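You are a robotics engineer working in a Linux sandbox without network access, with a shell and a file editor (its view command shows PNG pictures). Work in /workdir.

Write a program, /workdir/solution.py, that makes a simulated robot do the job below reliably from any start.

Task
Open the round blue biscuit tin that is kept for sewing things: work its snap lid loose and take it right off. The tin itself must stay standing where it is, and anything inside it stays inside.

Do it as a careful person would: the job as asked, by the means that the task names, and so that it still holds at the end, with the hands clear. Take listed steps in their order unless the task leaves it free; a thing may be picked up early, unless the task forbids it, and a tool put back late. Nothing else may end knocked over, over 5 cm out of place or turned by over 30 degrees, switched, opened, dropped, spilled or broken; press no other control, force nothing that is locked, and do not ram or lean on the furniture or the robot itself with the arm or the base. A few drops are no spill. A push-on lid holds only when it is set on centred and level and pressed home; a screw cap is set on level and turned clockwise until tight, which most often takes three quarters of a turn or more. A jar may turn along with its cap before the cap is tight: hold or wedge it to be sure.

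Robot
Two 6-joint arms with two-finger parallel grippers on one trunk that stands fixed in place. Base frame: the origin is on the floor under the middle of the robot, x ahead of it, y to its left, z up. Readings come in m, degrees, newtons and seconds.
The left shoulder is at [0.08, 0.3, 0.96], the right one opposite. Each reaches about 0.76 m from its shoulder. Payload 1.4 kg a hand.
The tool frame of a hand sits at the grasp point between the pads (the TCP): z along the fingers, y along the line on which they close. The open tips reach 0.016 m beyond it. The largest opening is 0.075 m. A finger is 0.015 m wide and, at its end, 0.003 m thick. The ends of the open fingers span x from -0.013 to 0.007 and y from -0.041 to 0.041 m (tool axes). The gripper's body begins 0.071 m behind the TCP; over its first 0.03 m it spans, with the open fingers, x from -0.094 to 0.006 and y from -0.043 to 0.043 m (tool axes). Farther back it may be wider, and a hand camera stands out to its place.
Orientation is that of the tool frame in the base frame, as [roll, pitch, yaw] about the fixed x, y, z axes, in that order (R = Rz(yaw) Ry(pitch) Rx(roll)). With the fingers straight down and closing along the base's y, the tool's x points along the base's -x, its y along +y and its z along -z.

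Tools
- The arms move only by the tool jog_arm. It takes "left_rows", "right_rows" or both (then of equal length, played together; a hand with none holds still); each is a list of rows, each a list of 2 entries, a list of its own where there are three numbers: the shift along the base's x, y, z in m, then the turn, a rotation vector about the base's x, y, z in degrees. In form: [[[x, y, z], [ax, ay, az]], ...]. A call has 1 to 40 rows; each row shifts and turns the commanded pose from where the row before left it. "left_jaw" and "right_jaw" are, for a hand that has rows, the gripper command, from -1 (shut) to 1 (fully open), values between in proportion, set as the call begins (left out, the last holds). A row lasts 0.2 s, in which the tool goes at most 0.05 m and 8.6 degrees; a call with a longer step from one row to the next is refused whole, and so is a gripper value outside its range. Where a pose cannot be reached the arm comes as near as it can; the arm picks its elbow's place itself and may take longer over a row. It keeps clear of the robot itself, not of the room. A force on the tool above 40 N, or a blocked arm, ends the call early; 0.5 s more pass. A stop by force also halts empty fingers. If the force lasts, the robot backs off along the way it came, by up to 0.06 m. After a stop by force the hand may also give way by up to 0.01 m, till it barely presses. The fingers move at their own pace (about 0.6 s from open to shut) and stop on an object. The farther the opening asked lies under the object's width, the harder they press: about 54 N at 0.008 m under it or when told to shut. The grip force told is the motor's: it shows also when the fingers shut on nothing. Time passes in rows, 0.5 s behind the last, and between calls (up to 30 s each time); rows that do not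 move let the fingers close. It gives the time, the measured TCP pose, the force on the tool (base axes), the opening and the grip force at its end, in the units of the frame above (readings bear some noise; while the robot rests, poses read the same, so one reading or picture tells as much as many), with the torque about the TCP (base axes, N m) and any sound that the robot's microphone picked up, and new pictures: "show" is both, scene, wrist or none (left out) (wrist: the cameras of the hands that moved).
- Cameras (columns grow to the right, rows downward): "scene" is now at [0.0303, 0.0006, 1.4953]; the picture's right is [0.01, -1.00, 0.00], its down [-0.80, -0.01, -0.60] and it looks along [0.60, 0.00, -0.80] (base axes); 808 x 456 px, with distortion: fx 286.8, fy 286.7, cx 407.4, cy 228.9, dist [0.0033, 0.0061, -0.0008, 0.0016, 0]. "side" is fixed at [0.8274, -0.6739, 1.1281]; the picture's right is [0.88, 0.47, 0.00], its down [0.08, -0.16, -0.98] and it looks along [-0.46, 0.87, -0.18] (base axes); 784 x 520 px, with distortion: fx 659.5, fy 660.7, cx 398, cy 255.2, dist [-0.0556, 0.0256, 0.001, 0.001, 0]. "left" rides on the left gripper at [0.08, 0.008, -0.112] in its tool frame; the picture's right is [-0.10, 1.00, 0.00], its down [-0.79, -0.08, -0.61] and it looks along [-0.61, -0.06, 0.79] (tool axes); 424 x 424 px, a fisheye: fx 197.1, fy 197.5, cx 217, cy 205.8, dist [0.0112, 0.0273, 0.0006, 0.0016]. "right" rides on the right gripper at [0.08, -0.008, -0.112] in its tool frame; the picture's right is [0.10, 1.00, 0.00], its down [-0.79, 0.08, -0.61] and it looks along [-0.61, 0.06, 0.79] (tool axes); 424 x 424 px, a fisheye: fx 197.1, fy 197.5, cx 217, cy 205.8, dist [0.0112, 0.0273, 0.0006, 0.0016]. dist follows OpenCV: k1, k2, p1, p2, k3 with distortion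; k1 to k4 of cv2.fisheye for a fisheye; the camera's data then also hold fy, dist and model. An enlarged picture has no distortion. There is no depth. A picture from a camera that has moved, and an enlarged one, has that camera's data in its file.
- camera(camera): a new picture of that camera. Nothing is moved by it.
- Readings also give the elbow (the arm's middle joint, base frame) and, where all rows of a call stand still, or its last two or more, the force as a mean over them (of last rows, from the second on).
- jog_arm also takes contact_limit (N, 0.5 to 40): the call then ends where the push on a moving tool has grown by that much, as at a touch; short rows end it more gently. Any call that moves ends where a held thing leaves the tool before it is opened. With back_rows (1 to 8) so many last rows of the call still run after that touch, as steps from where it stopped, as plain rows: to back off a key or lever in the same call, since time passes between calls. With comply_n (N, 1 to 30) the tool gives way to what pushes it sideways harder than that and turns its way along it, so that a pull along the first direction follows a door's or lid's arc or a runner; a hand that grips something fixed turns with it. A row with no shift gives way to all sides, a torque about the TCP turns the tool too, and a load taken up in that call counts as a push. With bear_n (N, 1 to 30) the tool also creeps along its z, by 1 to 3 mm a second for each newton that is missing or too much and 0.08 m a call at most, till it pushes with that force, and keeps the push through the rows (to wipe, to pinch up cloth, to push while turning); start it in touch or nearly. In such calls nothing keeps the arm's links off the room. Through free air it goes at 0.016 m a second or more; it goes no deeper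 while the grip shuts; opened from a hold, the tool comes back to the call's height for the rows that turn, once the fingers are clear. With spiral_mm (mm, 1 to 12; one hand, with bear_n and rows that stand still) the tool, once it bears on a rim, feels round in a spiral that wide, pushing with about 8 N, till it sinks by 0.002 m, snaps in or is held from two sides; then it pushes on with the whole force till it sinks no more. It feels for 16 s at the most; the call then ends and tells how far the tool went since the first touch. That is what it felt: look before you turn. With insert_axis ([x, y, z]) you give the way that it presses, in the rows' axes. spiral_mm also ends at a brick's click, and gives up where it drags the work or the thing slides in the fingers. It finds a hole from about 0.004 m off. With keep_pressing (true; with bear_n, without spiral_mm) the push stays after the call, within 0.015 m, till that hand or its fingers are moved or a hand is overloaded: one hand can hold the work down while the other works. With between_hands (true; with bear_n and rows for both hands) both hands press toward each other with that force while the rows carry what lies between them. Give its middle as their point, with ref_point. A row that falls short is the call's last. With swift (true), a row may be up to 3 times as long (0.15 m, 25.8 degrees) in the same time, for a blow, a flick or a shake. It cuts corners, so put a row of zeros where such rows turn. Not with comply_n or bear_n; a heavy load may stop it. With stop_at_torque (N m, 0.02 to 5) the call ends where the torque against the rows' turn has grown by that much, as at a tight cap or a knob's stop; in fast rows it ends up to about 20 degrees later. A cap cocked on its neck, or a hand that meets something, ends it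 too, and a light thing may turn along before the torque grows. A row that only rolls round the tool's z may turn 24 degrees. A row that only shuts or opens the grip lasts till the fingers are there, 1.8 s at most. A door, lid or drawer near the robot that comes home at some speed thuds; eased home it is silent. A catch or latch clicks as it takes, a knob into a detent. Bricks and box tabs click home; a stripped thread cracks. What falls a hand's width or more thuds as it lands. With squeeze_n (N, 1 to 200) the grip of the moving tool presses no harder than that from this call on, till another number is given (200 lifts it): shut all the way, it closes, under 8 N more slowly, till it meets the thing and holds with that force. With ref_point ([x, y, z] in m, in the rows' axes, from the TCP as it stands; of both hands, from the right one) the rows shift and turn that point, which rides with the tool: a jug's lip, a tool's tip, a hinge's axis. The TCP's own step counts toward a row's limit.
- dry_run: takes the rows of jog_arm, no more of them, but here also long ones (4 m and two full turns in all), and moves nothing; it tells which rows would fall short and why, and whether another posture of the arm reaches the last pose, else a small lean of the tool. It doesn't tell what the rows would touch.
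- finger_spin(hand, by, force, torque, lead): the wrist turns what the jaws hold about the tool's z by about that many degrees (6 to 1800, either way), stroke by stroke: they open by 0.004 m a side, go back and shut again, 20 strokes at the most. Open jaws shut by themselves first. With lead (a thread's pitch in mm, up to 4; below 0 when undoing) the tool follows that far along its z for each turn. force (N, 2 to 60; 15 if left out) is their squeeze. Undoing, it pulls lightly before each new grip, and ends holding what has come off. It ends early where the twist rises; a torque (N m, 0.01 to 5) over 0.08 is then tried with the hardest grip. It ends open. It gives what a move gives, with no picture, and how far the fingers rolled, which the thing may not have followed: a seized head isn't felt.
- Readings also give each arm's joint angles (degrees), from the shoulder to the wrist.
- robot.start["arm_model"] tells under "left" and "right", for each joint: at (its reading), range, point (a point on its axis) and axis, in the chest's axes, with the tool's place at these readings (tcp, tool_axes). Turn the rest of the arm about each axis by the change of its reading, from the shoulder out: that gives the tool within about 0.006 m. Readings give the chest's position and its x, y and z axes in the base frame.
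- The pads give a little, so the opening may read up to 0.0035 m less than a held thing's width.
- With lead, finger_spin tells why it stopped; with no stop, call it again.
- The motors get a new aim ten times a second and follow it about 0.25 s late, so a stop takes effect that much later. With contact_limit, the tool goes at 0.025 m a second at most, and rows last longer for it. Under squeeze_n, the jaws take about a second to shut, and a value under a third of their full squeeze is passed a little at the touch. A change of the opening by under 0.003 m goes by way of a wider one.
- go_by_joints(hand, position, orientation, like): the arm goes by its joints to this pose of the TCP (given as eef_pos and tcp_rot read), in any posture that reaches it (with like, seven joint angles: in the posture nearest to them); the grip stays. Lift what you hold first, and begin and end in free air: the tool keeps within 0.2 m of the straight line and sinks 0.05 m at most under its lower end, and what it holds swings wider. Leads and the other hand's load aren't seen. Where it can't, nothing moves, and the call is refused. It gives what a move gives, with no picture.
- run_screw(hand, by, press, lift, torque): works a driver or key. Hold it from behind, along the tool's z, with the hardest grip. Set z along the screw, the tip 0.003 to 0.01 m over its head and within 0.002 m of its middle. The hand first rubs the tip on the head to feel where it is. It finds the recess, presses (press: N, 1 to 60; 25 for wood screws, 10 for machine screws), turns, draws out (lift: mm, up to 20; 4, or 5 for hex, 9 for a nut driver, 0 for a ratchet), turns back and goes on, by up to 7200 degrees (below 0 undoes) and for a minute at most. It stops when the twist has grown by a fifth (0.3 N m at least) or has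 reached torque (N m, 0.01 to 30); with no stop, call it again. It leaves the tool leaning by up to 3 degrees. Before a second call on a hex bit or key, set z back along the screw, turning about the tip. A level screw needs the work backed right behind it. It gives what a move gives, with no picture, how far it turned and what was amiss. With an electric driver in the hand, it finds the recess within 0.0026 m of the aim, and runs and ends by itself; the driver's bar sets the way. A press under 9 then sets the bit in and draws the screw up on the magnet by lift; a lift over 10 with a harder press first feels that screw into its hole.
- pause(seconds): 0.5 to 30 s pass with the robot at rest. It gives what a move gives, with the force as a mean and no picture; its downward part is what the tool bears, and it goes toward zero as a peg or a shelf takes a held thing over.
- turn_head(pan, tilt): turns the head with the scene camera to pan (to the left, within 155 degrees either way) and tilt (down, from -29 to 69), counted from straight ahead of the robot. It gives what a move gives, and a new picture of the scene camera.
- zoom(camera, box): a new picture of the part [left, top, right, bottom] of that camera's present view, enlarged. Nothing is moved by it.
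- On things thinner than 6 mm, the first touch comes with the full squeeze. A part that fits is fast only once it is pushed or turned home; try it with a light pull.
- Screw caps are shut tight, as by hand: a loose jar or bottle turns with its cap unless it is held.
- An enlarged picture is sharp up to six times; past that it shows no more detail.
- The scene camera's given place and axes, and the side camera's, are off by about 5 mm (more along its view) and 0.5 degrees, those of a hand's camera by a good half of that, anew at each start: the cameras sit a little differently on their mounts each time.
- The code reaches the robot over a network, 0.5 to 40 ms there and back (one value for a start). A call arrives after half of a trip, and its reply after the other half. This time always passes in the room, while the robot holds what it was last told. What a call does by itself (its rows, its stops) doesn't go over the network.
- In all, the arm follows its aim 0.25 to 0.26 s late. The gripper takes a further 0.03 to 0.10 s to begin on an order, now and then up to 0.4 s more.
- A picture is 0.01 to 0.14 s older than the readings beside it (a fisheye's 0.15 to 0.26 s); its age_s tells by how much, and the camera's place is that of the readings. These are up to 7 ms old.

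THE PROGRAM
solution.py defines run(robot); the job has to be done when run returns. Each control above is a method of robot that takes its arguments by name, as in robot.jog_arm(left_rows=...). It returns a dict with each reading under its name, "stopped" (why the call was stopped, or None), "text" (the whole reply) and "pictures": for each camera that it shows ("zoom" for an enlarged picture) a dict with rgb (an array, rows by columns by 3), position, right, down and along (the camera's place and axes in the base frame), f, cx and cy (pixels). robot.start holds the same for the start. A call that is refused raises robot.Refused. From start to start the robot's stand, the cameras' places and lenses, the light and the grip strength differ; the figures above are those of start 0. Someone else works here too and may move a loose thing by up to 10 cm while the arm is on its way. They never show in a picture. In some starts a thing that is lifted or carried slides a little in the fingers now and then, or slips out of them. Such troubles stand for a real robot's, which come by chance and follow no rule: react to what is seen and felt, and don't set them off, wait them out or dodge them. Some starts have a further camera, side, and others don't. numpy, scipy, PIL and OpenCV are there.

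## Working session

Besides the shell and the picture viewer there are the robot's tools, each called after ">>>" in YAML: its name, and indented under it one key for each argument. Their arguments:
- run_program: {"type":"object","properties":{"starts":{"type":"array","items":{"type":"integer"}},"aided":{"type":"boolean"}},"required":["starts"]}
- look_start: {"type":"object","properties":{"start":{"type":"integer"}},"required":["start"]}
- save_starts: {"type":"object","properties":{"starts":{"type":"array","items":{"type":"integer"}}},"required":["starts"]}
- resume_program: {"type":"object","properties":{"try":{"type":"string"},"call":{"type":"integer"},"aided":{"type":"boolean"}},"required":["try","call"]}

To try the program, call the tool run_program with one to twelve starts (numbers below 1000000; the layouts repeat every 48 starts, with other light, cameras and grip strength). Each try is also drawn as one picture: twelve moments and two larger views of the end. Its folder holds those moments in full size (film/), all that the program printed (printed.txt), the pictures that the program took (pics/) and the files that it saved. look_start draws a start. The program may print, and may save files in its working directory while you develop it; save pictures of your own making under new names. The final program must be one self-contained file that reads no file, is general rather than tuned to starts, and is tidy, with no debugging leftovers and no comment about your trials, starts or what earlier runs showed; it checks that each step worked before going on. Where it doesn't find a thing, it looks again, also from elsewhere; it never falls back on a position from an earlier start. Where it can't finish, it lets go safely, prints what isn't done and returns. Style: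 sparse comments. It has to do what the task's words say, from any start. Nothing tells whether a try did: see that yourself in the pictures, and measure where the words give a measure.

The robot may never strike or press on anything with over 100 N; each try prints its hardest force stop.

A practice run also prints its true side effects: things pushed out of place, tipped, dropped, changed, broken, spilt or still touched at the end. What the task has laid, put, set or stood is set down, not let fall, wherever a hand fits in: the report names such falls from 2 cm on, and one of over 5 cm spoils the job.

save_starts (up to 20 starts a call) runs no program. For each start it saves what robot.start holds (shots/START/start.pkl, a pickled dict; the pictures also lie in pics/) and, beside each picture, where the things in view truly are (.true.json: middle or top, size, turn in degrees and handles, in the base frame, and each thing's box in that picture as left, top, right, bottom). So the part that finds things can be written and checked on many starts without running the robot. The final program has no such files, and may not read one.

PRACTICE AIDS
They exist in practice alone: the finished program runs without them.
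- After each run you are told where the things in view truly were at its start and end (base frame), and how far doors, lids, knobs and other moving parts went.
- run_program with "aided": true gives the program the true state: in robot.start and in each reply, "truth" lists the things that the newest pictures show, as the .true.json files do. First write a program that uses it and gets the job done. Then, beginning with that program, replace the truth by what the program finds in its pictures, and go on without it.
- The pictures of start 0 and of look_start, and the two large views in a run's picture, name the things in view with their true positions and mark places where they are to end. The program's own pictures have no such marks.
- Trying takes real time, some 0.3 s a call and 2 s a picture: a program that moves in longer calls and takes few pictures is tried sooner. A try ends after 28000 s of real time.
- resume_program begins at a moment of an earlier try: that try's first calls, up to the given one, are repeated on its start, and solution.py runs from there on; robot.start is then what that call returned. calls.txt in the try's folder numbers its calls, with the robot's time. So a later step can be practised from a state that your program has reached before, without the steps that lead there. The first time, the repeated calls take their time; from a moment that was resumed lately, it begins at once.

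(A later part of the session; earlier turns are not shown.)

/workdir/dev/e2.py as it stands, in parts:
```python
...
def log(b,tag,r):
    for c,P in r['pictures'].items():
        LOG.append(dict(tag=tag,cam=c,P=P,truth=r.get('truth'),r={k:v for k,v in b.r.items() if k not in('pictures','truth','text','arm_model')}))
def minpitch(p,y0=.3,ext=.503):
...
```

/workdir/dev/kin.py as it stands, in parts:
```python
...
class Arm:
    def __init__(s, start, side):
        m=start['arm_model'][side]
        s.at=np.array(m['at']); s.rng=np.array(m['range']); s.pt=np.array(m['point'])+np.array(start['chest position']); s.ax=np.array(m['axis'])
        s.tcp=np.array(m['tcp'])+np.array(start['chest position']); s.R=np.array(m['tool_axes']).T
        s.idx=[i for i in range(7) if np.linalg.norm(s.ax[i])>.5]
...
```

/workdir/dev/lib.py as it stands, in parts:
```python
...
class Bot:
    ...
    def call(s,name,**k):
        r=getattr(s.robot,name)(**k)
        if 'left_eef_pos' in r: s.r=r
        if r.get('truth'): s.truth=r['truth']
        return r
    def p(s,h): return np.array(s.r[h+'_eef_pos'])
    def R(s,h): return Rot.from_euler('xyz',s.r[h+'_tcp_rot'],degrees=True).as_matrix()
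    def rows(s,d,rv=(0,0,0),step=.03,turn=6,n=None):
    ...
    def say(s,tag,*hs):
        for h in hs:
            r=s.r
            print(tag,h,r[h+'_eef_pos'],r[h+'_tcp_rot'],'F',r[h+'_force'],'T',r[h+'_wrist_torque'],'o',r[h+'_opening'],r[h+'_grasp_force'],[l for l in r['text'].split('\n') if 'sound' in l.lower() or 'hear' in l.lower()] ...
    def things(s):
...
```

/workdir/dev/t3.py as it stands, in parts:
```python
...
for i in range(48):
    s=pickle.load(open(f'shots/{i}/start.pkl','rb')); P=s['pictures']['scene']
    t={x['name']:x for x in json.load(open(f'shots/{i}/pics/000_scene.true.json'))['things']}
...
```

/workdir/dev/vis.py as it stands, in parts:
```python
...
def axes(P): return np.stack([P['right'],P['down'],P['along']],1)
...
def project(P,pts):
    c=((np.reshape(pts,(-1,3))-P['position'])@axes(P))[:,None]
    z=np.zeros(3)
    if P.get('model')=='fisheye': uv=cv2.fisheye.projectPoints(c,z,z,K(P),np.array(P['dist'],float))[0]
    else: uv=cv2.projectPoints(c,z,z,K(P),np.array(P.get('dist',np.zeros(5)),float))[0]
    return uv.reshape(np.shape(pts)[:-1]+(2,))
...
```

View /tmp/m.png

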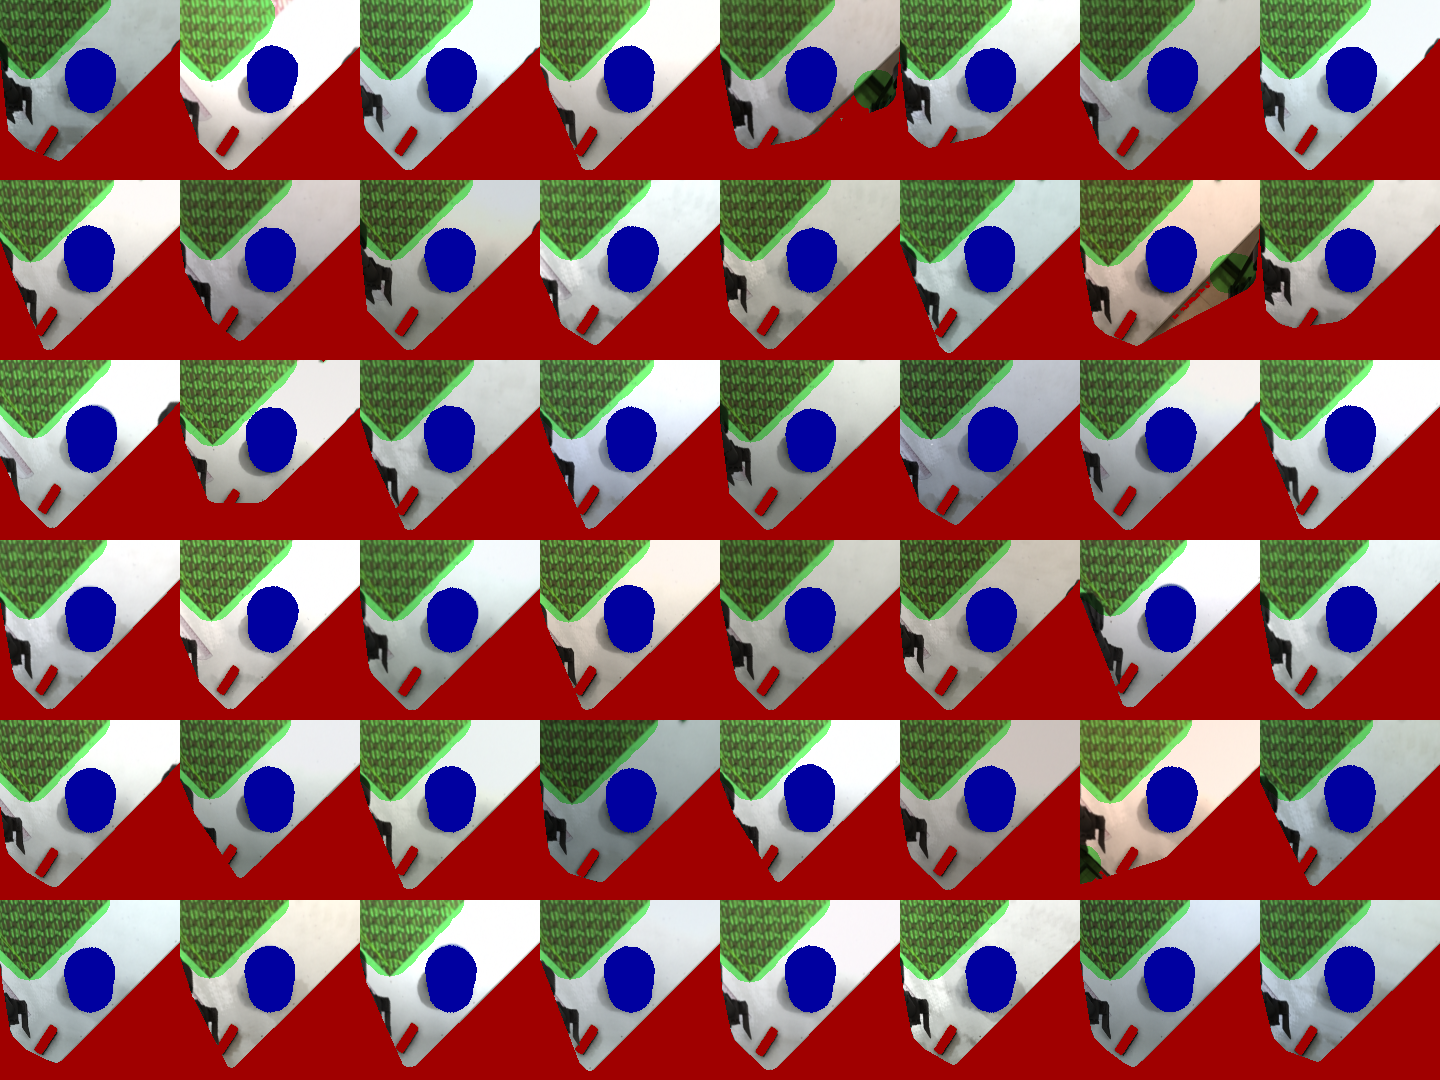

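```bash
cd /workdir; cat > dev/main.py <<'E'
"""Open the round blue tin: pull its snap lid off by the knob and lay it on the table."""
import re

import cv2
import numpy as np
from scipy import ndimage
from scipy.optimize import least_squares
from scipy.spatial.transform import Rotation

UP = np.array([0.0, 0.0, 1.0])

# Solids as (radius, bottom, top, edge rounding), heights counted from the lid's top face.
# A pose is the middle of that face and a lean about the base's x and y: five numbers.
LID = (0.101, -0.016, 0.0, 0.002)
BODY = (0.098, -0.087, -0.002, 0.003)
CLOSED_TIN = (LID, BODY)
KNOB_WIDTHS = (0.015, 0.026)

FINGER_CORNER = np.array([0.007, 0.0, 0.016])
HAND_CAMERA = np.array([0.08, 0.0, -0.112])
JAW_READY = 0.5
STRETCH = 0.98
PITCHES = np.arange(45.0, 84.0)
SET_DOWN_PITCH = 57.0  # flatter than this, the hand camera meets the table before the lid does
LIFT = 0.045
CELL = 0.005
ATTEMPTS = 6


class Retry(Exception):
    """A step failed; backing off and looking again may mend it."""


class GiveUp(Exception):
    """The job can't be finished."""


def unit(v):
    return v / np.linalg.norm(v, axis=-1, keepdims=True)


def turn(axis, degrees):
    return Rotation.from_rotvec(unit(np.asarray(axis, float)) * np.radians(degrees)).as_matrix()


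def lean_of(pose):
    return Rotation.from_rotvec([pose[3], pose[4], 0.0]).as_matrix()


def ring(radius, height, angles):
    return np.c_[radius * np.cos(angles), radius * np.sin(angles), np.full(len(angles), height)]


class Picture:
    def __init__(self, data):
        self.rgb = data["rgb"]
        self.position = np.array(data["position"], float)
        self.axes = np.array([data["right"], data["down"], data["along"]], float).T
        self.f = data["f"]
        self.matrix = np.array([[self.f, 0, data["cx"]], [0, data.get("fy", self.f), data["cy"]], [0, 0, 1.0]])
        self.dist = np.array(data.get("dist", np.zeros(5)), float)
        self.lens = cv2.fisheye if data.get("model") == "fisheye" else cv2
        colour = cv2.GaussianBlur(self.rgb.astype(np.float32), (0, 0), 0.7)
        high, low = colour.max(2), colour.min(2)
        greys = colour[(high > 70) & (high < 245) & (low > 0.7 * high)]
        if len(greys) > 100:
            colour /= np.median(greys / greys.mean(1, keepdims=True), 0)
        self.colour = colour
        self.blue = (colour[..., 2] - colour[..., :2].mean(2)) / np.sqrt(colour[..., 2] + 20)

    def project(self, points):
        local = (np.reshape(points, (-1, 1, 3)) - self.position) @ self.axes
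        pixels = self.lens.projectPoints(local, np.zeros(3), np.zeros(3), self.matrix, self.dist)[0]
        return pixels.reshape(np.shape(points)[:-1] + (2,))

    def rays(self, pixels):
        flat = self.lens.undistortPoints(np.reshape(pixels, (-1, 1, 2)).astype(float), self.matrix, self.dist)
        return unit(np.c_[flat[:, 0], np.ones(len(flat))] @ self.axes.T)

    def sample(self, image, points):
        pixels = np.atleast_3d(self.project(points).T).T.astype(np.float32)
        return cv2.remap(image, pixels[..., 0], pixels[..., 1], cv2.INTER_LINEAR)

    def blue_blobs(self):
        """Masks of the blue things, largest first."""
        red, green, blue = np.moveaxis(self.colour, 2, 0)
        core = (self.blue > 3) & (blue > 1.8 * red) & (blue > 1.35 * green)
        if core.sum() < 50:
            return []
        mask = ndimage.binary_opening(self.blue > 0.68 * np.median(self.blue[core]), np.ones((3, 3)))
        labels, count = ndimage.label(mask)
        sizes = np.bincount(labels[core], minlength=count + 1)
        return [labels == i for i in np.argsort(-sizes) if i and sizes[i] >= 50]

    def blue_share(self, points):
        mask = sum(self.blue_blobs(), np.zeros(self.blue.shape, np.float32))
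        return float(self.sample(mask, points).mean())

    def silhouette(self, pose, solids):
        mask = np.zeros(self.blue.shape, np.uint8)
        angles = np.linspace(0, 2 * np.pi, 72)
        for radius, bottom, top, _ in solids:
            points = np.vstack([ring(radius, z, angles) for z in np.linspace(bottom, top, 4)])
            points = points @ lean_of(pose).T + pose[:3]
            points = points[(points - self.position) @ self.axes[:, 2] > 0.005]
            if len(points) > 2:
                pixels = np.clip(self.project(points), -3000, 3000).round().astype(np.int32)
                cv2.fillConvexPoly(mask, cv2.convexHull(pixels), 1)
        return mask

    def edge_rays(self, mask, reach, count=300):
        """Rays to where blue ends, sought within reach pixels of the mask's outline."""
        contours = cv2.findContours(mask.astype(np.uint8), cv2.RETR_EXTERNAL, cv2.CHAIN_APPROX_NONE)[0]
        if not contours:
            return np.zeros((0, 3))
        line = ndimage.gaussian_filter1d(max(contours, key=len)[:, 0].astype(float), 3, axis=0, mode="wrap")
        along = np.roll(line, -1, 0) - np.roll(line, 1, 0) + 1e-9
        chosen = np.linspace(0, len(line) - 1, count).astype(int)
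        line, outward = line[chosen], unit(np.c_[-along[:, 1], along[:, 0]])[chosen]
        offsets = np.arange(-reach - 1, reach + 1.01, 0.5)
        pixels = (line[:, None] + offsets[:, None] * outward[:, None]).astype(np.float32)
        profile = cv2.remap(np.dstack([self.colour, self.blue]), pixels[..., 0], pixels[..., 1], cv2.INTER_LINEAR)
        change, offsets = profile[:, :-4] - profile[:, 4:], offsets[2:-2]
        strength = np.linalg.norm(change[..., :3], axis=2) + 15 * change[..., 3]
        peak = strength.max(1)
        near_peak = np.abs(offsets - offsets[strength.argmax(1), None]) <= 2
        weight = np.maximum(strength - 0.5 * peak[:, None], 0) * near_peak + 1e-9
        found = line + (weight @ offsets / weight.sum(1))[:, None] * outward
        inside = (pixels.min((1, 2)) > 1) & (pixels.max(1) < np.array(mask.shape[::-1]) - 2).all(1)
        good = inside & (peak > 15) & (profile[:, -1, :3].max(1) > 30) & (profile[:, 0, 3] > profile[:, -1, 3] + 0.5)
        return self.rays(found[good]) if good.any() else np.zeros((0, 3))

    def misses(self, rays, pose, solids):
        """How far each ray passes outside the solids, in units of the picture's precision."""
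        lean = lean_of(pose)
        origin, rays = (self.position - pose[:3]) @ lean, rays @ lean
        radius, bottom, top, edge = np.array(solids).T[:, :, None]

        def distance(t):
            x, y, z = (origin[i] + t * rays[:, i] for i in range(3))
            u = np.hypot(x, y) - radius + edge
            v = np.abs(z - (bottom + top) / 2) - (top - bottom) / 2 + edge
            return np.hypot(np.maximum(u, 0), np.maximum(v, 0)) + np.minimum(np.maximum(u, v), 0) - edge

        t = np.full((len(solids), len(rays)), np.linalg.norm(origin))
        for step in 0.08 / 2.0 ** np.arange(13):
            t -= step * np.sign(distance(t + 1e-5) - distance(t - 1e-5))
        return (distance(t) / np.maximum(t / self.f, 0.0006)).min(0)

    def locate(self, guess, solids, lean_spread, mask=None):
        """Fit the solids' outline; gives the pose and the share of the outline that bears it out."""
        pose = np.array(guess, float)
        passes = [(None, 10, (3, 1)), (None, 4, (3, 1))]
        if mask is not None:
            passes.insert(0, (mask, 4, (30, 8, 2.5)))
        for outline, reach, scales in passes:
            rays = self.edge_rays(self.silhouette(pose, solids) if outline is None else outline, reach)
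            if len(rays) < 30:
                return pose, 0.0
            for scale in scales:
                def errors(x):
                    miss = self.misses(rays, x, solids) / scale
                    knee = np.where(miss < 0, 1.0, 2.0)  # hidden parts pull edges inward, never outward
                    robust = np.sign(miss) * knee * np.sqrt(np.log1p((miss / knee) ** 2))
                    return np.r_[robust, 2 * (x[3:] - guess[3:]) / lean_spread]

                pose = least_squares(errors, pose, x_scale=[0.01] * 3 + [0.05] * 2, max_nfev=15, ftol=1e-4).x
        return pose, float((np.abs(self.misses(rays, pose, solids)) < 1.5).sum() / 300)

    def rough_tin(self, mask):
        rays = self.rays(np.argwhere(mask)[:, ::-1])
        middle = unit(rays.mean(0))
        width = np.ptp(rays @ unit(np.cross(middle, UP)))
        return np.r_[self.position + middle * 2 * LID[0] / width - UP * BODY[1] / 2, 0, 0]


class Table:
    """The table round the tin as seen from above: where a lid may lie, and how bare it is there."""

    def __init__(self, picture, tin):
        span = np.arange(-0.45, 0.45, CELL)
        self.height = tin[2] + BODY[1]
        self.cells = np.dstack(np.meshgrid(tin[0] + span, tin[1] + span, [self.height], indexing="ij"))
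        self.from_tin = np.linalg.norm(self.cells[..., :2] - tin[:2], axis=2)
        view = picture.sample(cv2.GaussianBlur(picture.rgb.astype(np.float32), (0, 0), 0.6), self.cells)
        around = view[(self.from_tin > 0.12) & (self.from_tin < 0.24)]
        view /= np.median(around[around.min(1) >= np.percentile(around.min(1), 60)], 0)
        bright = view.mean(2)
        colour = np.ptp(view, axis=2) / (bright + 0.15)
        smooth = self.blur(bright, 0.008)
        grain = self.blur(np.abs(bright - smooth), 0.014) / (smooth + 0.1)

        hidden = self.grown(picture.sample(picture.silhouette(tin, CLOSED_TIN), self.cells), 0.015)
        patterned = (self.blur(colour, 0.015) > 0.21) & (grain > 0.035) & (smooth > 0.25) & ~hidden
        cloth = self.grown(self.opened(patterned, 0.08), 0.035)
        bare = self.opened(colour / 0.25 + np.maximum(0.9 - bright, 0) / 0.35 < 1, 0.02)
        labels = ndimage.label(bare | cloth | hidden)[0]
        surface = (labels == labels.flat[self.from_tin.argmin()]) & ~hidden
        top = np.zeros(surface.shape, np.uint8)
        if surface.any():
            cv2.fillConvexPoly(top, cv2.convexHull(cv2.findNonZero(surface.astype(np.uint8))), 1)

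        things = self.opened((colour > 0.3) & ~cloth & ~hidden, 0.005) & (top > 0)
        self.from_things = ndimage.distance_transform_edt(~things) * CELL if things.any() else self.from_tin + 1
        self.from_edge = ndimage.distance_transform_edt(np.pad(top, 1))[1:-1, 1:-1] * CELL
        doubt = np.where(hidden, 0.3, (colour > 0.2) * 1.0 + (bright < 0.3) * 2.0)
        footprint = self.disc(LID[0] + 0.01).astype(float)
        self.clutter = cv2.filter2D(doubt, -1, footprint / footprint.sum())

    @staticmethod
    def disc(radius):
        return cv2.getStructuringElement(cv2.MORPH_ELLIPSE, (2 * round(radius / CELL) + 1,) * 2)

    @staticmethod
    def blur(image, radius):
        return cv2.GaussianBlur(image, (0, 0), radius / CELL)

    def opened(self, mask, radius):
        return cv2.morphologyEx(mask.astype(np.uint8), cv2.MORPH_OPEN, self.disc(radius)) > 0

    def grown(self, mask, radius):
        return cv2.dilate(mask.astype(np.uint8), self.disc(radius)) > 0

    def best_spot(self, arm):
        """The cost of the best place for this arm to lay the lid, and the place."""
        heading = arm.heading(self.cells)

        def behind(field, distance):
            index = (self.cells - distance * heading - self.cells[0, 0])[..., :2] / CELL
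            return ndimage.map_coordinates(field, np.moveaxis(index, 2, 0), order=1, mode="nearest")

        gaps = [
            self.from_tin - BODY[0] - LID[0],
            self.from_things - LID[0],
            self.from_edge - LID[0] + 0.02,
            behind(self.from_things, 0.14) - 0.02,
            *(behind(self.from_tin, distance) - BODY[0] - 0.06 for distance in (0.08, 0.16, 0.24)),
        ]
        cost = self.from_tin + 0.15 * self.clutter
        for gap in gaps:
            cost += np.where(gap < 0.01, np.inf, 100 * np.maximum(0.04 - gap, 0) ** 2)
        pitch = arm.least_pitch(self.cells + 0.03 * UP)
        cost += np.where(pitch > SET_DOWN_PITCH + 3, np.inf, 0.01 * np.maximum(pitch - SET_DOWN_PITCH + 5, 0))
        return cost.min(), self.cells.reshape(-1, 3)[cost.argmin()]


class Link:
    """Passes calls to the robot; keeps the newest readings and what the lid was last heard to do."""

    def __init__(self, robot):
        self.robot = robot
        self.readings = robot.start
        self.lid_loose = False

    def call(self, tool, **arguments):
        reply = getattr(self.robot, tool)(**arguments)
        if "left_eef_pos" in reply:
            self.readings = reply
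        for line in re.findall(r"^heard.*", reply["text"], re.MULTILINE):
            for sound in re.findall(r"pop|snap", line):
                self.lid_loose = sound == "pop"
        return reply

    def picture(self, camera):
        return Picture(self.call("camera", camera=camera)["pictures"][camera])


class Arm:
    def __init__(self, link, side):
        self.link, self.side = link, side
        start = link.robot.start
        model = start["arm_model"][side]
        joints = np.array(model["point"])
        shoulder, elbow, wrist = joints[[1, 3, 4]]
        self.base = np.r_[joints[0, :2], shoulder[2]] + start["chest position"]
        self.shoulder_out = np.linalg.norm((shoulder - joints[0])[:2])
        self.length = np.linalg.norm(elbow - shoulder) + np.linalg.norm(wrist - elbow)
        self.hand = np.array(model["tool_axes"]) @ (model["tcp"] - wrist)
        self.home = self.position, self.rotation

    @property
    def position(self):
        return np.array(self.link.readings[self.side + "_eef_pos"])

    @property
    def rotation(self):
        return Rotation.from_euler("xyz", self.link.readings[self.side + "_tcp_rot"], degrees=True).as_matrix()

    @property
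    def opening(self):
        return self.link.readings[self.side + "_opening"]

    def heading(self, points):
        return unit((points - self.base) * [1, 1, 0] + 1e-9)

    def least_pitch(self, points):
        """How far the fingers must lean out from straight down for the arm to reach; inf if it can't."""
        away = points - self.base
        out, up = np.hypot(away[..., 0], away[..., 1])[..., None], away[..., 2, None]
        sin, cos = np.sin(np.radians(PITCHES)), np.cos(np.radians(PITCHES))
        wrist_out = out - self.shoulder_out - self.hand[2] * sin + self.hand[0] * cos
        wrist_up = up + self.hand[2] * cos + self.hand[0] * sin
        return np.where(np.hypot(wrist_out, wrist_up) < STRETCH * self.length, PITCHES, np.inf).min(-1)

    def facing(self, point, pitch, normal=UP):
        """Fingers leaning out toward the point and closing square to the normal."""
        z = self.heading(point) * np.sin(np.radians(pitch)) - UP * np.cos(np.radians(pitch))
        y = unit(np.cross(normal, z))
        return np.c_[np.cross(y, z), y, z]

    def jog(self, shift=(0, 0, 0), spin=(0, 0, 0), step=0.035, rest=0, jaw=None, **options):
        shift, spin = np.asarray(shift, float), np.asarray(spin, float)
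        count = int(np.ceil(max(np.linalg.norm(shift) / step, np.linalg.norm(spin) / 6.0)))
        shares = np.r_[0.5, np.ones(min(count, 40 - rest - 1) - 1), 0.5] if count else np.zeros(0)
        shares = np.r_[shares / max(shares.sum(), 1), np.zeros(rest)]
        options[self.side + "_rows"] = [[(shift * s).tolist(), (spin * s).tolist()] for s in shares]
        if jaw is not None:
            options[self.side + "_jaw"] = jaw
        return self.link.call("jog_arm", **options)["stopped"]

    def move(self, position, rotation, **options):
        spin = Rotation.from_matrix(rotation @ self.rotation.T).as_rotvec(degrees=True)
        return self.jog(position - self.position, spin, **options)

    def travel(self, position, rotation, **options):
        stopped = self.move(position, rotation, **options)
        if stopped:
            raise Retry(f"the {self.side} arm was stopped ({stopped})")

    def holds_knob(self):
        return KNOB_WIDTHS[0] < self.opening < KNOB_WIDTHS[1]

    def withdraw(self, height):
        """Open, rise clear of the tin and go back over the arm's starting place."""
        self.jog(rest=4, jaw=JAW_READY)
        rise = np.clip(height - self.position[2], 0.0, 0.07)
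        if rise > 0:
            self.jog(rise * UP - 0.1 * rise * self.heading(self.position), step=0.015)
        clear = self.position - 0.06 * self.heading(self.position)
        self.move(np.r_[clear[:2], max(height, clear[2])], self.rotation)
        self.move(np.r_[self.home[0][:2], height], self.home[1], step=0.045)


class Job:
    def __init__(self, robot):
        self.link = Link(robot)
        self.arms = [Arm(self.link, side) for side in ("left", "right")]
        self.arm = None
        self.scene = None
        self.tin = None
        self.table = None

    def face(self, point):
        away = point - self.scene.position
        self.turn_head(np.degrees(np.arctan2(away[1], away[0])), np.degrees(np.arctan2(-away[2], np.hypot(*away[:2]))))

    def turn_head(self, pan, tilt):
        reply = self.link.call("turn_head", pan=float(np.clip(pan, -150, 150)), tilt=float(np.clip(tilt, -25, 68)))
        self.scene = Picture(reply["pictures"]["scene"])

    def close_up(self, point, radius=0.19):
        size = np.array(self.scene.rgb.shape[1::-1])
        half = size / size[1] * self.scene.f * radius / np.linalg.norm(point - self.scene.position)
        middle = np.clip(self.scene.project(point), half, size - 1 - half)
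        box = np.clip(np.r_[middle - half, middle + half], 0, np.r_[size, size] - 1)
        return Picture(self.link.call("zoom", camera="scene", box=[int(v) for v in box])["pictures"]["zoom"])

    def spot_tin(self):
        for mask in self.scene.blue_blobs()[:3]:
            guess = self.scene.rough_tin(mask)
            if np.hypot(*guess[:2]) > 1.5 or not 0.4 < guess[2] < 1.3:
                continue
            pose, support = self.scene.locate(guess, CLOSED_TIN, 1e-4, mask)
            if support > 0.4:
                return pose
        return None

    def find_tin(self):
        self.scene = self.link.picture("scene")
        views = [(pan, tilt) for tilt in (48, 25, 65) for pan in (0, 40, -40)]
        for view in [None] + views:
            if view:
                self.turn_head(*view)
            pose = self.spot_tin()
            if pose is not None:
                self.face(pose[:3])
                pose, support = self.look_at(pose, CLOSED_TIN, 1e-4)
                if support > 0.55:
                    return pose
        raise Retry("the closed tin is not to be seen")

    def look_at(self, guess, solids, lean_spread):
        picture = self.close_up(guess[:3] - 0.03 * UP)
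        blobs = picture.blue_blobs()
        return picture.locate(guess, solids, lean_spread, blobs[0]) if blobs else (guess, 0.0)

    def plan(self, lid):
        """Choose the arm, the place for the lid and the least pitch at which both are in reach."""
        options = []
        for arm in self.arms:
            cost, spot = self.table.best_spot(arm)
            pitch = self.carry_pitch(arm, lid[:3], spot - lid[:3])
            options.append((cost + 0.003 * pitch + 0.02 * max(pitch - 70, 0), arm, spot))
        cost, arm, spot = min(options, key=lambda option: option[0])
        if not np.isfinite(cost):
            raise Retry("no arm reaches both the knob and a free place for the lid")
        return arm, spot

    @staticmethod
    def carry_pitch(arm, lid, way):
        raised = lid + (LIFT + 0.015) * UP
        return float(arm.least_pitch(np.array([raised, raised + way * [1, 1, 0]])).max())

    def see_from_hand(self, guess, lean_spread):
        """The lid's pose as the arm's own readings would have it."""
        for _ in range(2):
            picture = self.link.picture(self.arm.side)
            blobs = picture.blue_blobs()
            if blobs:
                pose, support = picture.locate(guess, CLOSED_TIN, lean_spread, blobs[0])
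                if support > 0.35 and np.linalg.norm(pose[3:]) < 0.25:
                    return pose
            self.arm.travel(self.arm.position + 0.02 * UP, self.arm.rotation, rest=2)
        raise Retry("the hand camera doesn't make out the lid")

    def grip_pose(self, seen, way):
        arm = self.arm
        normal = lean_of(seen) @ UP
        pitch = min(self.carry_pitch(arm, seen[:3], way), PITCHES[-1])
        rotation = arm.facing(seen[:3], pitch, normal)
        target = seen[:3] - normal * (normal @ rotation @ FINGER_CORNER) - 0.003 * arm.heading(seen[:3])
        # The readings' lean error sits mostly in the wrist: it turns the camera's view, not the arm's moves.
        return arm.position + (target - arm.position) @ lean_of(seen), rotation

    def approach(self, lid, spot):
        arm, way = self.arm, spot - lid[:3]
        height = lid[2] + 0.12
        if arm.position[2] < height - 0.02:
            arm.travel(np.r_[arm.position[:2], height], arm.rotation, step=0.045, jaw=JAW_READY)
        rotation = arm.facing(lid[:3], self.carry_pitch(arm, lid[:3], way))
        arm.travel(lid[:3] + 0.12 * UP - 0.11 * arm.heading(lid[:3]), rotation, rest=2, jaw=JAW_READY)
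        seen = self.see_from_hand(lid, 0.1)
        if np.linalg.norm(seen[:2] - lid[:2]) > 0.06:
            raise Retry("the tin is no longer where it was")

        for look in range(4):
            grip, rotation = self.grip_pose(seen, way)
            hover = max(0.035, 0.035 - (rotation @ HAND_CAMERA) @ (lean_of(seen) @ UP))
            if look and np.linalg.norm((grip - arm.position)[:2]) < 0.006:
                return grip, rotation, seen
            arm.travel(grip + hover * UP, rotation, step=0.02, rest=2)
            if look == 0:
                self.check_unmoved(lid)
            last, seen = seen, self.see_from_hand(seen, 0.01)
            if np.linalg.norm(seen[:2] - last[:2]) > 0.025:
                raise Retry("the tin is no longer where it was")
        raise Retry("the hand doesn't settle over the knob")

    def check_unmoved(self, lid):
        pose, support = self.look_at(lid, CLOSED_TIN, 1e-4)
        if support < 0.25 or np.linalg.norm(pose[:2] - lid[:2]) > 0.015:
            raise Retry("the tin is no longer where it was")

    def grasp(self, grip, rotation):
        arm = self.arm
        arm.travel(grip + 0.012 * UP, rotation, step=0.012)
        arm.move(grip, rotation, step=0.004, contact_limit=6)
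        if np.linalg.norm((arm.position - grip)[:2]) > 0.009 or arm.position[2] > grip[2] + 0.007:
            raise Retry("the fingers didn't get down beside the knob")
        arm.jog(rest=5, jaw=-1)
        if not arm.holds_knob():
            raise Retry("the fingers missed the knob")

    def check_hold(self):
        if not self.arm.holds_knob():
            raise Retry("the lid slipped out of the fingers")

    def loosen(self):
        """Pull gently till the lid pops; if the tin starts to come along, put it back and rock the lid."""
        arm = self.arm
        start = arm.position
        for rock in (0, 4, 7):
            pulled = 0.0
            while pulled < 0.04 and arm.position[2] < start[2] + 0.008:
                arm.jog(0.005 * UP, step=0.005)
                pulled += 0.005
                self.check_hold()
                if self.link.lid_loose:
                    return
                if rock and arm.position[2] > start[2] + 0.001:
                    for share in (1, -2, 1):
                        arm.jog(spin=share * rock * arm.heading(start))
            arm.jog(-pulled * UP, step=0.004)
        raise GiveUp("the lid doesn't come loose")

    def tin_stands(self, picture):
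        facing = np.arctan2(*(picture.position - self.tin[:3])[1::-1])
        return picture.blue_share(self.tin[:3] + ring(BODY[0], BODY[1] + 0.018, facing + np.linspace(-1, 1, 40))) > 0.5

    def lift(self, start, rotation):
        arm = self.arm
        arm.jog(0.02 * UP, step=0.005)
        for _ in range(3):
            self.check_hold()
            if arm.position[2] > start[2] + LIFT - 0.006:
                break
            arm.move(start + LIFT * UP, rotation, step=0.01)
        self.check_hold()
        if arm.position[2] < start[2] + LIFT - 0.015 or not self.tin_stands(self.close_up(self.tin[:3])):
            self.set_down(start[2])
            raise Retry("the lid didn't come clear of the tin")

    def carry(self, lid, spot, start, rotation, seen):
        arm = self.arm
        before, after = arm.heading(lid[:3]), arm.heading(spot)
        swing = turn(UP, np.degrees(np.arctan2(np.cross(before, after)[2], before @ after)))
        rest = spot - LID[1] * UP + swing @ (start - lid[:3])
        arm.move(np.r_[rest[:2], start[2] + LIFT], swing @ rotation, step=0.03)
        self.check_hold()
        if np.linalg.norm((arm.position - rest)[:2]) > 0.03:
            raise Retry("the arm didn't get to the lid's place")

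        pitch = np.degrees(np.arccos(-rotation[2, 2]))
        true_pitch = np.degrees(np.arccos(-rotation[:, 2] @ lean_of(seen) @ UP))
        dip = max(min(true_pitch - SET_DOWN_PITCH, pitch - arm.least_pitch(rest + 0.02 * UP)), 0.0)
        rotation = swing @ turn(rotation[:, 1], dip) @ rotation
        arm.move(rest + (0.02 + LID[0] * np.sin(np.radians(dip))) * UP, rotation, step=0.02)
        self.check_hold()
        return rest[2]

    def set_down(self, height):
        """Lower till the lid is borne; a dipped lid swivels flat between the fingers on the way."""
        arm = self.arm
        for limit in (5, 6, 8, 10):
            before = arm.position[2]
            way = max(before - height, 0) + 0.02
            arm.jog(-way * UP, step=0.005, contact_limit=limit)
            borne = before - arm.position[2] < way - 0.006
            if not arm.holds_knob() or (borne and arm.position[2] < height + 0.01):
                return

    def verify(self, spot):
        picture = self.close_up((self.tin[:3] + spot) / 2, 0.26)
        angles = np.linspace(0, 2 * np.pi, 36)
        mouth = self.tin[:3] + np.vstack([ring(radius, BODY[2], angles) for radius in (0.03, 0.06, 0.085)])
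        if picture.blue_share(mouth) > 0.05:
            raise Retry("the lid still covers the tin")
        if not self.tin_stands(picture):
            raise Retry("the tin doesn't stand where it stood")
        pose, support = picture.locate(np.r_[spot - LID[1] * UP, 0, 0], (LID,), 0.1, max(
            picture.blue_blobs(), key=lambda mask: (mask * picture.silhouette(np.r_[spot - LID[1] * UP, 0, 0], (LID,))).sum()))
        if support < 0.4:
            raise Retry("the lid isn't where it was laid")
        return pose

    def withdraw(self):
        if self.arm:
            self.arm.withdraw(self.tin[2] + 0.12)
            self.arm = None

    def attempt(self):
        self.tin = lid = self.find_tin()
        self.table = Table(self.scene, self.tin)
        self.arm, spot = self.plan(lid)
        grip, rotation, seen = self.approach(lid, spot)
        self.grasp(grip, rotation)
        start, rotation = self.arm.position, self.arm.rotation
        self.loosen()
        self.lift(start, rotation)
        self.set_down(self.carry(lid, spot, start, rotation, seen))
        self.withdraw()
        self.verify(spot)


def run(robot):
    job = Job(robot)
    for _ in range(ATTEMPTS):
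        try:
            job.attempt()
            print("Done: the lid is off and lies beside the tin.")
            return
        except Retry as trouble:
            print(f"Looking again: {trouble}.")
            job.withdraw()
        except (GiveUp, robot.Refused) as trouble:
            print(f"Stopping: {trouble}.")
            job.withdraw()
            break
    print("Not done: the lid has not been taken off and laid down.")
E
cat > dev/hook.py <<'E'


# ---- development hooks ----
import pickle as _pk
np.set_printoptions(precision=4, suppress=True, linewidth=200)
_LOG = []
_state = {}
_call = Link.call
def _logged_call(self, tool, **a):
    r = _call(self, tool, **a)
    import sys
    f = sys._getframe(1); names = []
    while f and len(names) < 6:
        if type(f.f_locals.get('self')).__name__ == 'Job': names.append(f.f_code.co_name)
        f = f.f_back
    tag = next((n for n in names if n not in ('timed',)), '')
    if r.get('truth'):
        t = {x['name']: x for x in r['truth']}; _state['truth'] = t
    if tool == 'jog_arm':
        h = 'left' if 'left_rows' in a else 'right'
        heard = [l for l in r['text'].split('\n') if l.startswith('heard')]
        print(f"  {r['time_s']:5.1f} {tag[:9]:9s} {h[0]}", np.sum([x[0] for x in a[h + '_rows']], 0), '->', r[h + '_eef_pos'], r[h + '_tcp_rot'], 'F', r[h + '_force'], 'o', r[h + '_opening'], *heard, (r['stopped'] or '')[:110])
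    for c, P in r.get('pictures', {}).items():
        _LOG.append(dict(tag=tag, tags=names, cam=c, P=P, truth=r.get('truth'), r={k: v for k, v in self.readings.items() if k not in ('pictures', 'truth', 'arm_model')}))
    return r
Link.call = _logged_call
_locate = Picture.locate
def _logged_locate(self, guess, solids, *a, **k):
    p, s = _locate(self, guess, solids, *a, **k)
    t = _state.get('truth', {}).get('lid')
    print('     fit f=%d' % self.f, len(solids), p[:3], np.degrees(p[3:]).round(1), 'sup %.2f' % s, ('true', t['centre'], t['tilt']) if t else '')
    return p, s
Picture.locate = _logged_locate
_plan = Job.plan
def _logged_plan(self, lid):
    arm, spot = _plan(self, lid); print('     plan', arm.side, spot, self.carry_pitch(arm, lid[:3], spot - lid[:3])); return arm, spot
Job.plan = _logged_plan
_grasp = Job.grasp
def _logged_grasp(self, grip, rot):
    print('     grip', grip); _grasp(self, grip, rot)
    if SIDE and 'side' in self.link.robot.start['pictures']:
        P = Picture(self.link.robot.start['pictures']['side']); c = self.tin[:3] + [0, 0, .01]
        u, v = P.project(c); w = P.f * .07 / np.linalg.norm(c - P.position)
        try: self.link.call('zoom', camera='side', box=[int(u - w), int(v - w * .66), int(u + w), int(v + w * .66)])
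        except Exception as e: print(e)
Job.grasp = _logged_grasp
SIDE = True
_run = run
def run(robot):
    try: _run(robot)
    finally: _pk.dump(_LOG, open('log.pkl', 'wb'))
E
cat > dev/t4.py <<'E'
import sys,pickle,json,types; sys.path.insert(0,'dev')
from main import *
np.set_printoptions(precision=3,suppress=True,linewidth=200)
out=[]
for i in range(48):
    s=pickle.load(open(f'shots/{i}/start.pkl','rb'))
    t={x['name']:x for x in json.load(open(f'shots/{i}/pics/000_scene.true.json'))['things']}
    j=Job(types.SimpleNamespace(start=s)); j.scene=Picture(s['pictures']['scene'])
    p=j.spot_tin(); c=np.array([*t['lid']['centre'][:2],.887])
    j.table=Table(j.scene,p); arm,spot=j.plan(p)
    print(i,c[:2],((p[:3]-c)*1000).round(),arm.side,spot-p[:3],j.carry_pitch(arm,p[:3],spot-p[:3]),[round(float(j.table.best_spot(a)[0]),3) for a in j.arms])
    im=j.scene.sample(j.scene.rgb,j.table.cells)[...,::-1].copy(); im[j.table.from_edge==0]=(0,0,120); im[j.table.from_things==0]=(0,0,255)
    q=((spot-j.table.cells[0,0])/CELL).round().astype(int); cv2.circle(im,(q[1],q[0]),20,(0,160,0))
    out.append(im[::-1,::-1])
cv2.imwrite('/tmp/m.png',np.vstack([np.hstack(out[i:i+8]) for i in range(0,48,8)]))
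E
python3 dev/t4.py
```

```text
0 [0.608 0.   ] [ 9.  2. -3.] left [ 0.03   0.23  -0.087] 46.0 [0.268, 0.28]
1 [ 0.679 -0.071] [  6.  -2. -10.] left [-0.035  0.23  -0.087] 71.0 [0.237, 0.409]
2 [ 0.643 -0.035] [ 2.  3. -6.] left [-0.025  0.23  -0.087] 55.0 [0.238, 0.329]
3 [0.714 0.035] [ 3.  6. -4.] left [-0.005  0.235 -0.087] 64.0 [0.243, inf]
4 [0.679 0.   ] [ 6.  0. -9.] left [ 0.     0.23  -0.087] 61.0 [0.245, inf]
5 [0.608 0.   ] [ 11.   8. -12.] left [ 0.015  0.23  -0.087] 45.0 [0.265, 0.283]
6 [ 0.679 -0.071] [  3.  -1. -10.] left [-0.04   0.23  -0.087] 70.0 [0.237, 0.41]
7 [ 0.643 -0.035] [11.  5. -7.] left [-0.025  0.23  -0.087] 57.0 [0.241, 0.378]
8 [0.714 0.035] [  9.   8. -17.] left [ 0.     0.235 -0.087] 65.0 [0.242, inf]
9 [0.679 0.   ] [ 2. -1.  1.] left [-0.01   0.23  -0.087] 60.0 [0.242, inf]
10 [0.608 0.   ] [ 0. -1. -0.] left [ 0.025  0.23  -0.087] 45.0 [0.269, 0.253]
11 [ 0.679 -0.071] [ 13.   0. -12.] left [-0.04   0.23  -0.087] 73.0 [0.237, 0.444]
12 [ 0.643 -0.035] [ 7. -1. -4.] left [-0.03   0.23  -0.087] 57.0 [0.243, 0.364]
13 [0.714 0.035] [ -0.   8. -14.] left [ 0.     0.235 -0.087] 63.0 [0.242, inf]
14 [0.679 0.   ] [ -6.  15. -16.] left [-0.015  0.23  -0.087] 56.0 [0.245, inf]
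15 [0.608 0.   ] [  4.   3. -14.] left [-0.01   0.23  -0.087] 45.0 [0.262, 0.255]
16 [ 0.679 -0.071] [ 14. -10.   1.] left [-0.045  0.23  -0.087] 76.0 [0.237, 0.408]
17 [ 0.643 -0.035] [  3.  -2. -25.] left [-0.03   0.23  -0.087] 55.0 [0.24, 0.335]
18 [0.714 0.035] [  6.  -1. -10.] left [ 0.     0.235 -0.087] 66.0 [0.243, inf]
19 [0.679 0.   ] [ 6. -4. -4.] left [ 0.     0.23  -0.087] 62.0 [0.247, inf]
20 [0.608 0.   ] [  5.   5. -14.] left [ 0.     0.23  -0.087] 45.0 [0.265, 0.263]
21 [ 0.679 -0.071] [ 8. -1. -3.] left [-0.04   0.23  -0.087] 72.0 [0.237, 0.432]
22 [ 0.643 -0.035] [2. 9. 0.] left [-0.025  0.235 -0.087] 55.0 [0.238, 0.344]
23 [0.714 0.035] [ 7. -0. -8.] left [ 0.     0.235 -0.087] 66.0 [0.243, inf]
24 [0.679 0.   ] [9. 5. 2.] left [-0.015  0.23  -0.087] 62.0 [0.245, inf]
25 [ 0.679 -0.071] [10. -2. -9.] left [-0.04   0.23  -0.087] 72.0 [0.237, 0.433]
26 [ 0.643 -0.035] [ -2. -13.   3.] left [-0.03   0.23  -0.087] 57.0 [0.241, 0.318]
27 [0.714 0.035] [ 7. 11. -8.] left [ 0.     0.235 -0.087] 65.0 [0.244, inf]
28 [0.679 0.   ] [ 5. -5. -8.] left [-0.01   0.23  -0.087] 61.0 [0.243, inf]
29 [ 0.643 -0.035] [4. 5. 1.] left [-0.03   0.23  -0.087] 56.0 [0.241, 0.363]
30 [0.714 0.035] [10. -1.  8.] left [ 0.     0.23  -0.087] 68.0 [0.247, inf]
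31 [0.679 0.   ] [ 8.  6. -4.] left [ 0.     0.23  -0.087] 61.0 [0.247, inf]
32 [ 0.643 -0.035] [ 0.  5. -3.] left [-0.035  0.23  -0.087] 55.0 [0.237, 0.344]
33 [0.714 0.035] [13.  7. -9.] left [ 0.005  0.235 -0.087] 67.0 [0.242, inf]
34 [0.679 0.   ] [ 7.  3. -7.] left [-0.005  0.23  -0.087] 60.0 [0.246, inf]
35 [ 0.643 -0.035] [  3.   0. -23.] left [-0.025  0.23  -0.087] 55.0 [0.239, 0.339]
36 [0.714 0.035] [11.  0. -7.] left [ 0.     0.235 -0.087] 67.0 [0.245, inf]
37 [0.679 0.   ] [ 0.  6. -0.] left [-0.005  0.23  -0.087] 59.0 [0.243, inf]
38 [ 0.643 -0.035] [  6.   3. -13.] left [-0.025  0.23  -0.087] 56.0 [0.239, 0.352]
39 [0.714 0.035] [  8.   6. -12.] left [ 0.     0.235 -0.087] 65.0 [0.242, inf]
40 [0.679 0.   ] [11.  6. -5.] left [-0.01   0.235 -0.087] 61.0 [0.242, inf]
41 [0.714 0.035] [9. 1. 2.] left [-0.005  0.235 -0.087] 67.0 [0.242, inf]
42 [0.679 0.   ] [14.  0.  3.] left [ 0.     0.23  -0.087] 64.0 [0.245, inf]
43 [0.714 0.035] [12.  3. -7.] left [ 0.     0.235 -0.087] 67.0 [0.241, inf]
44 [0.679 0.   ] [ 7.  6. -9.] left [-0.015  0.23  -0.087] 60.0 [0.243, inf]
45 [0.679 0.   ] [12. 11. -8.] left [-0.01   0.23  -0.087] 61.0 [0.246, inf]
46 [0.679 0.   ] [ 8.  3. -2.] left [-0.01   0.235 -0.087] 61.0 [0.244, inf]
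47 [0.679 0.   ] [ 7.  4. -3.] left [-0.01   0.23  -0.087] 61.0 [0.243, inf]
```

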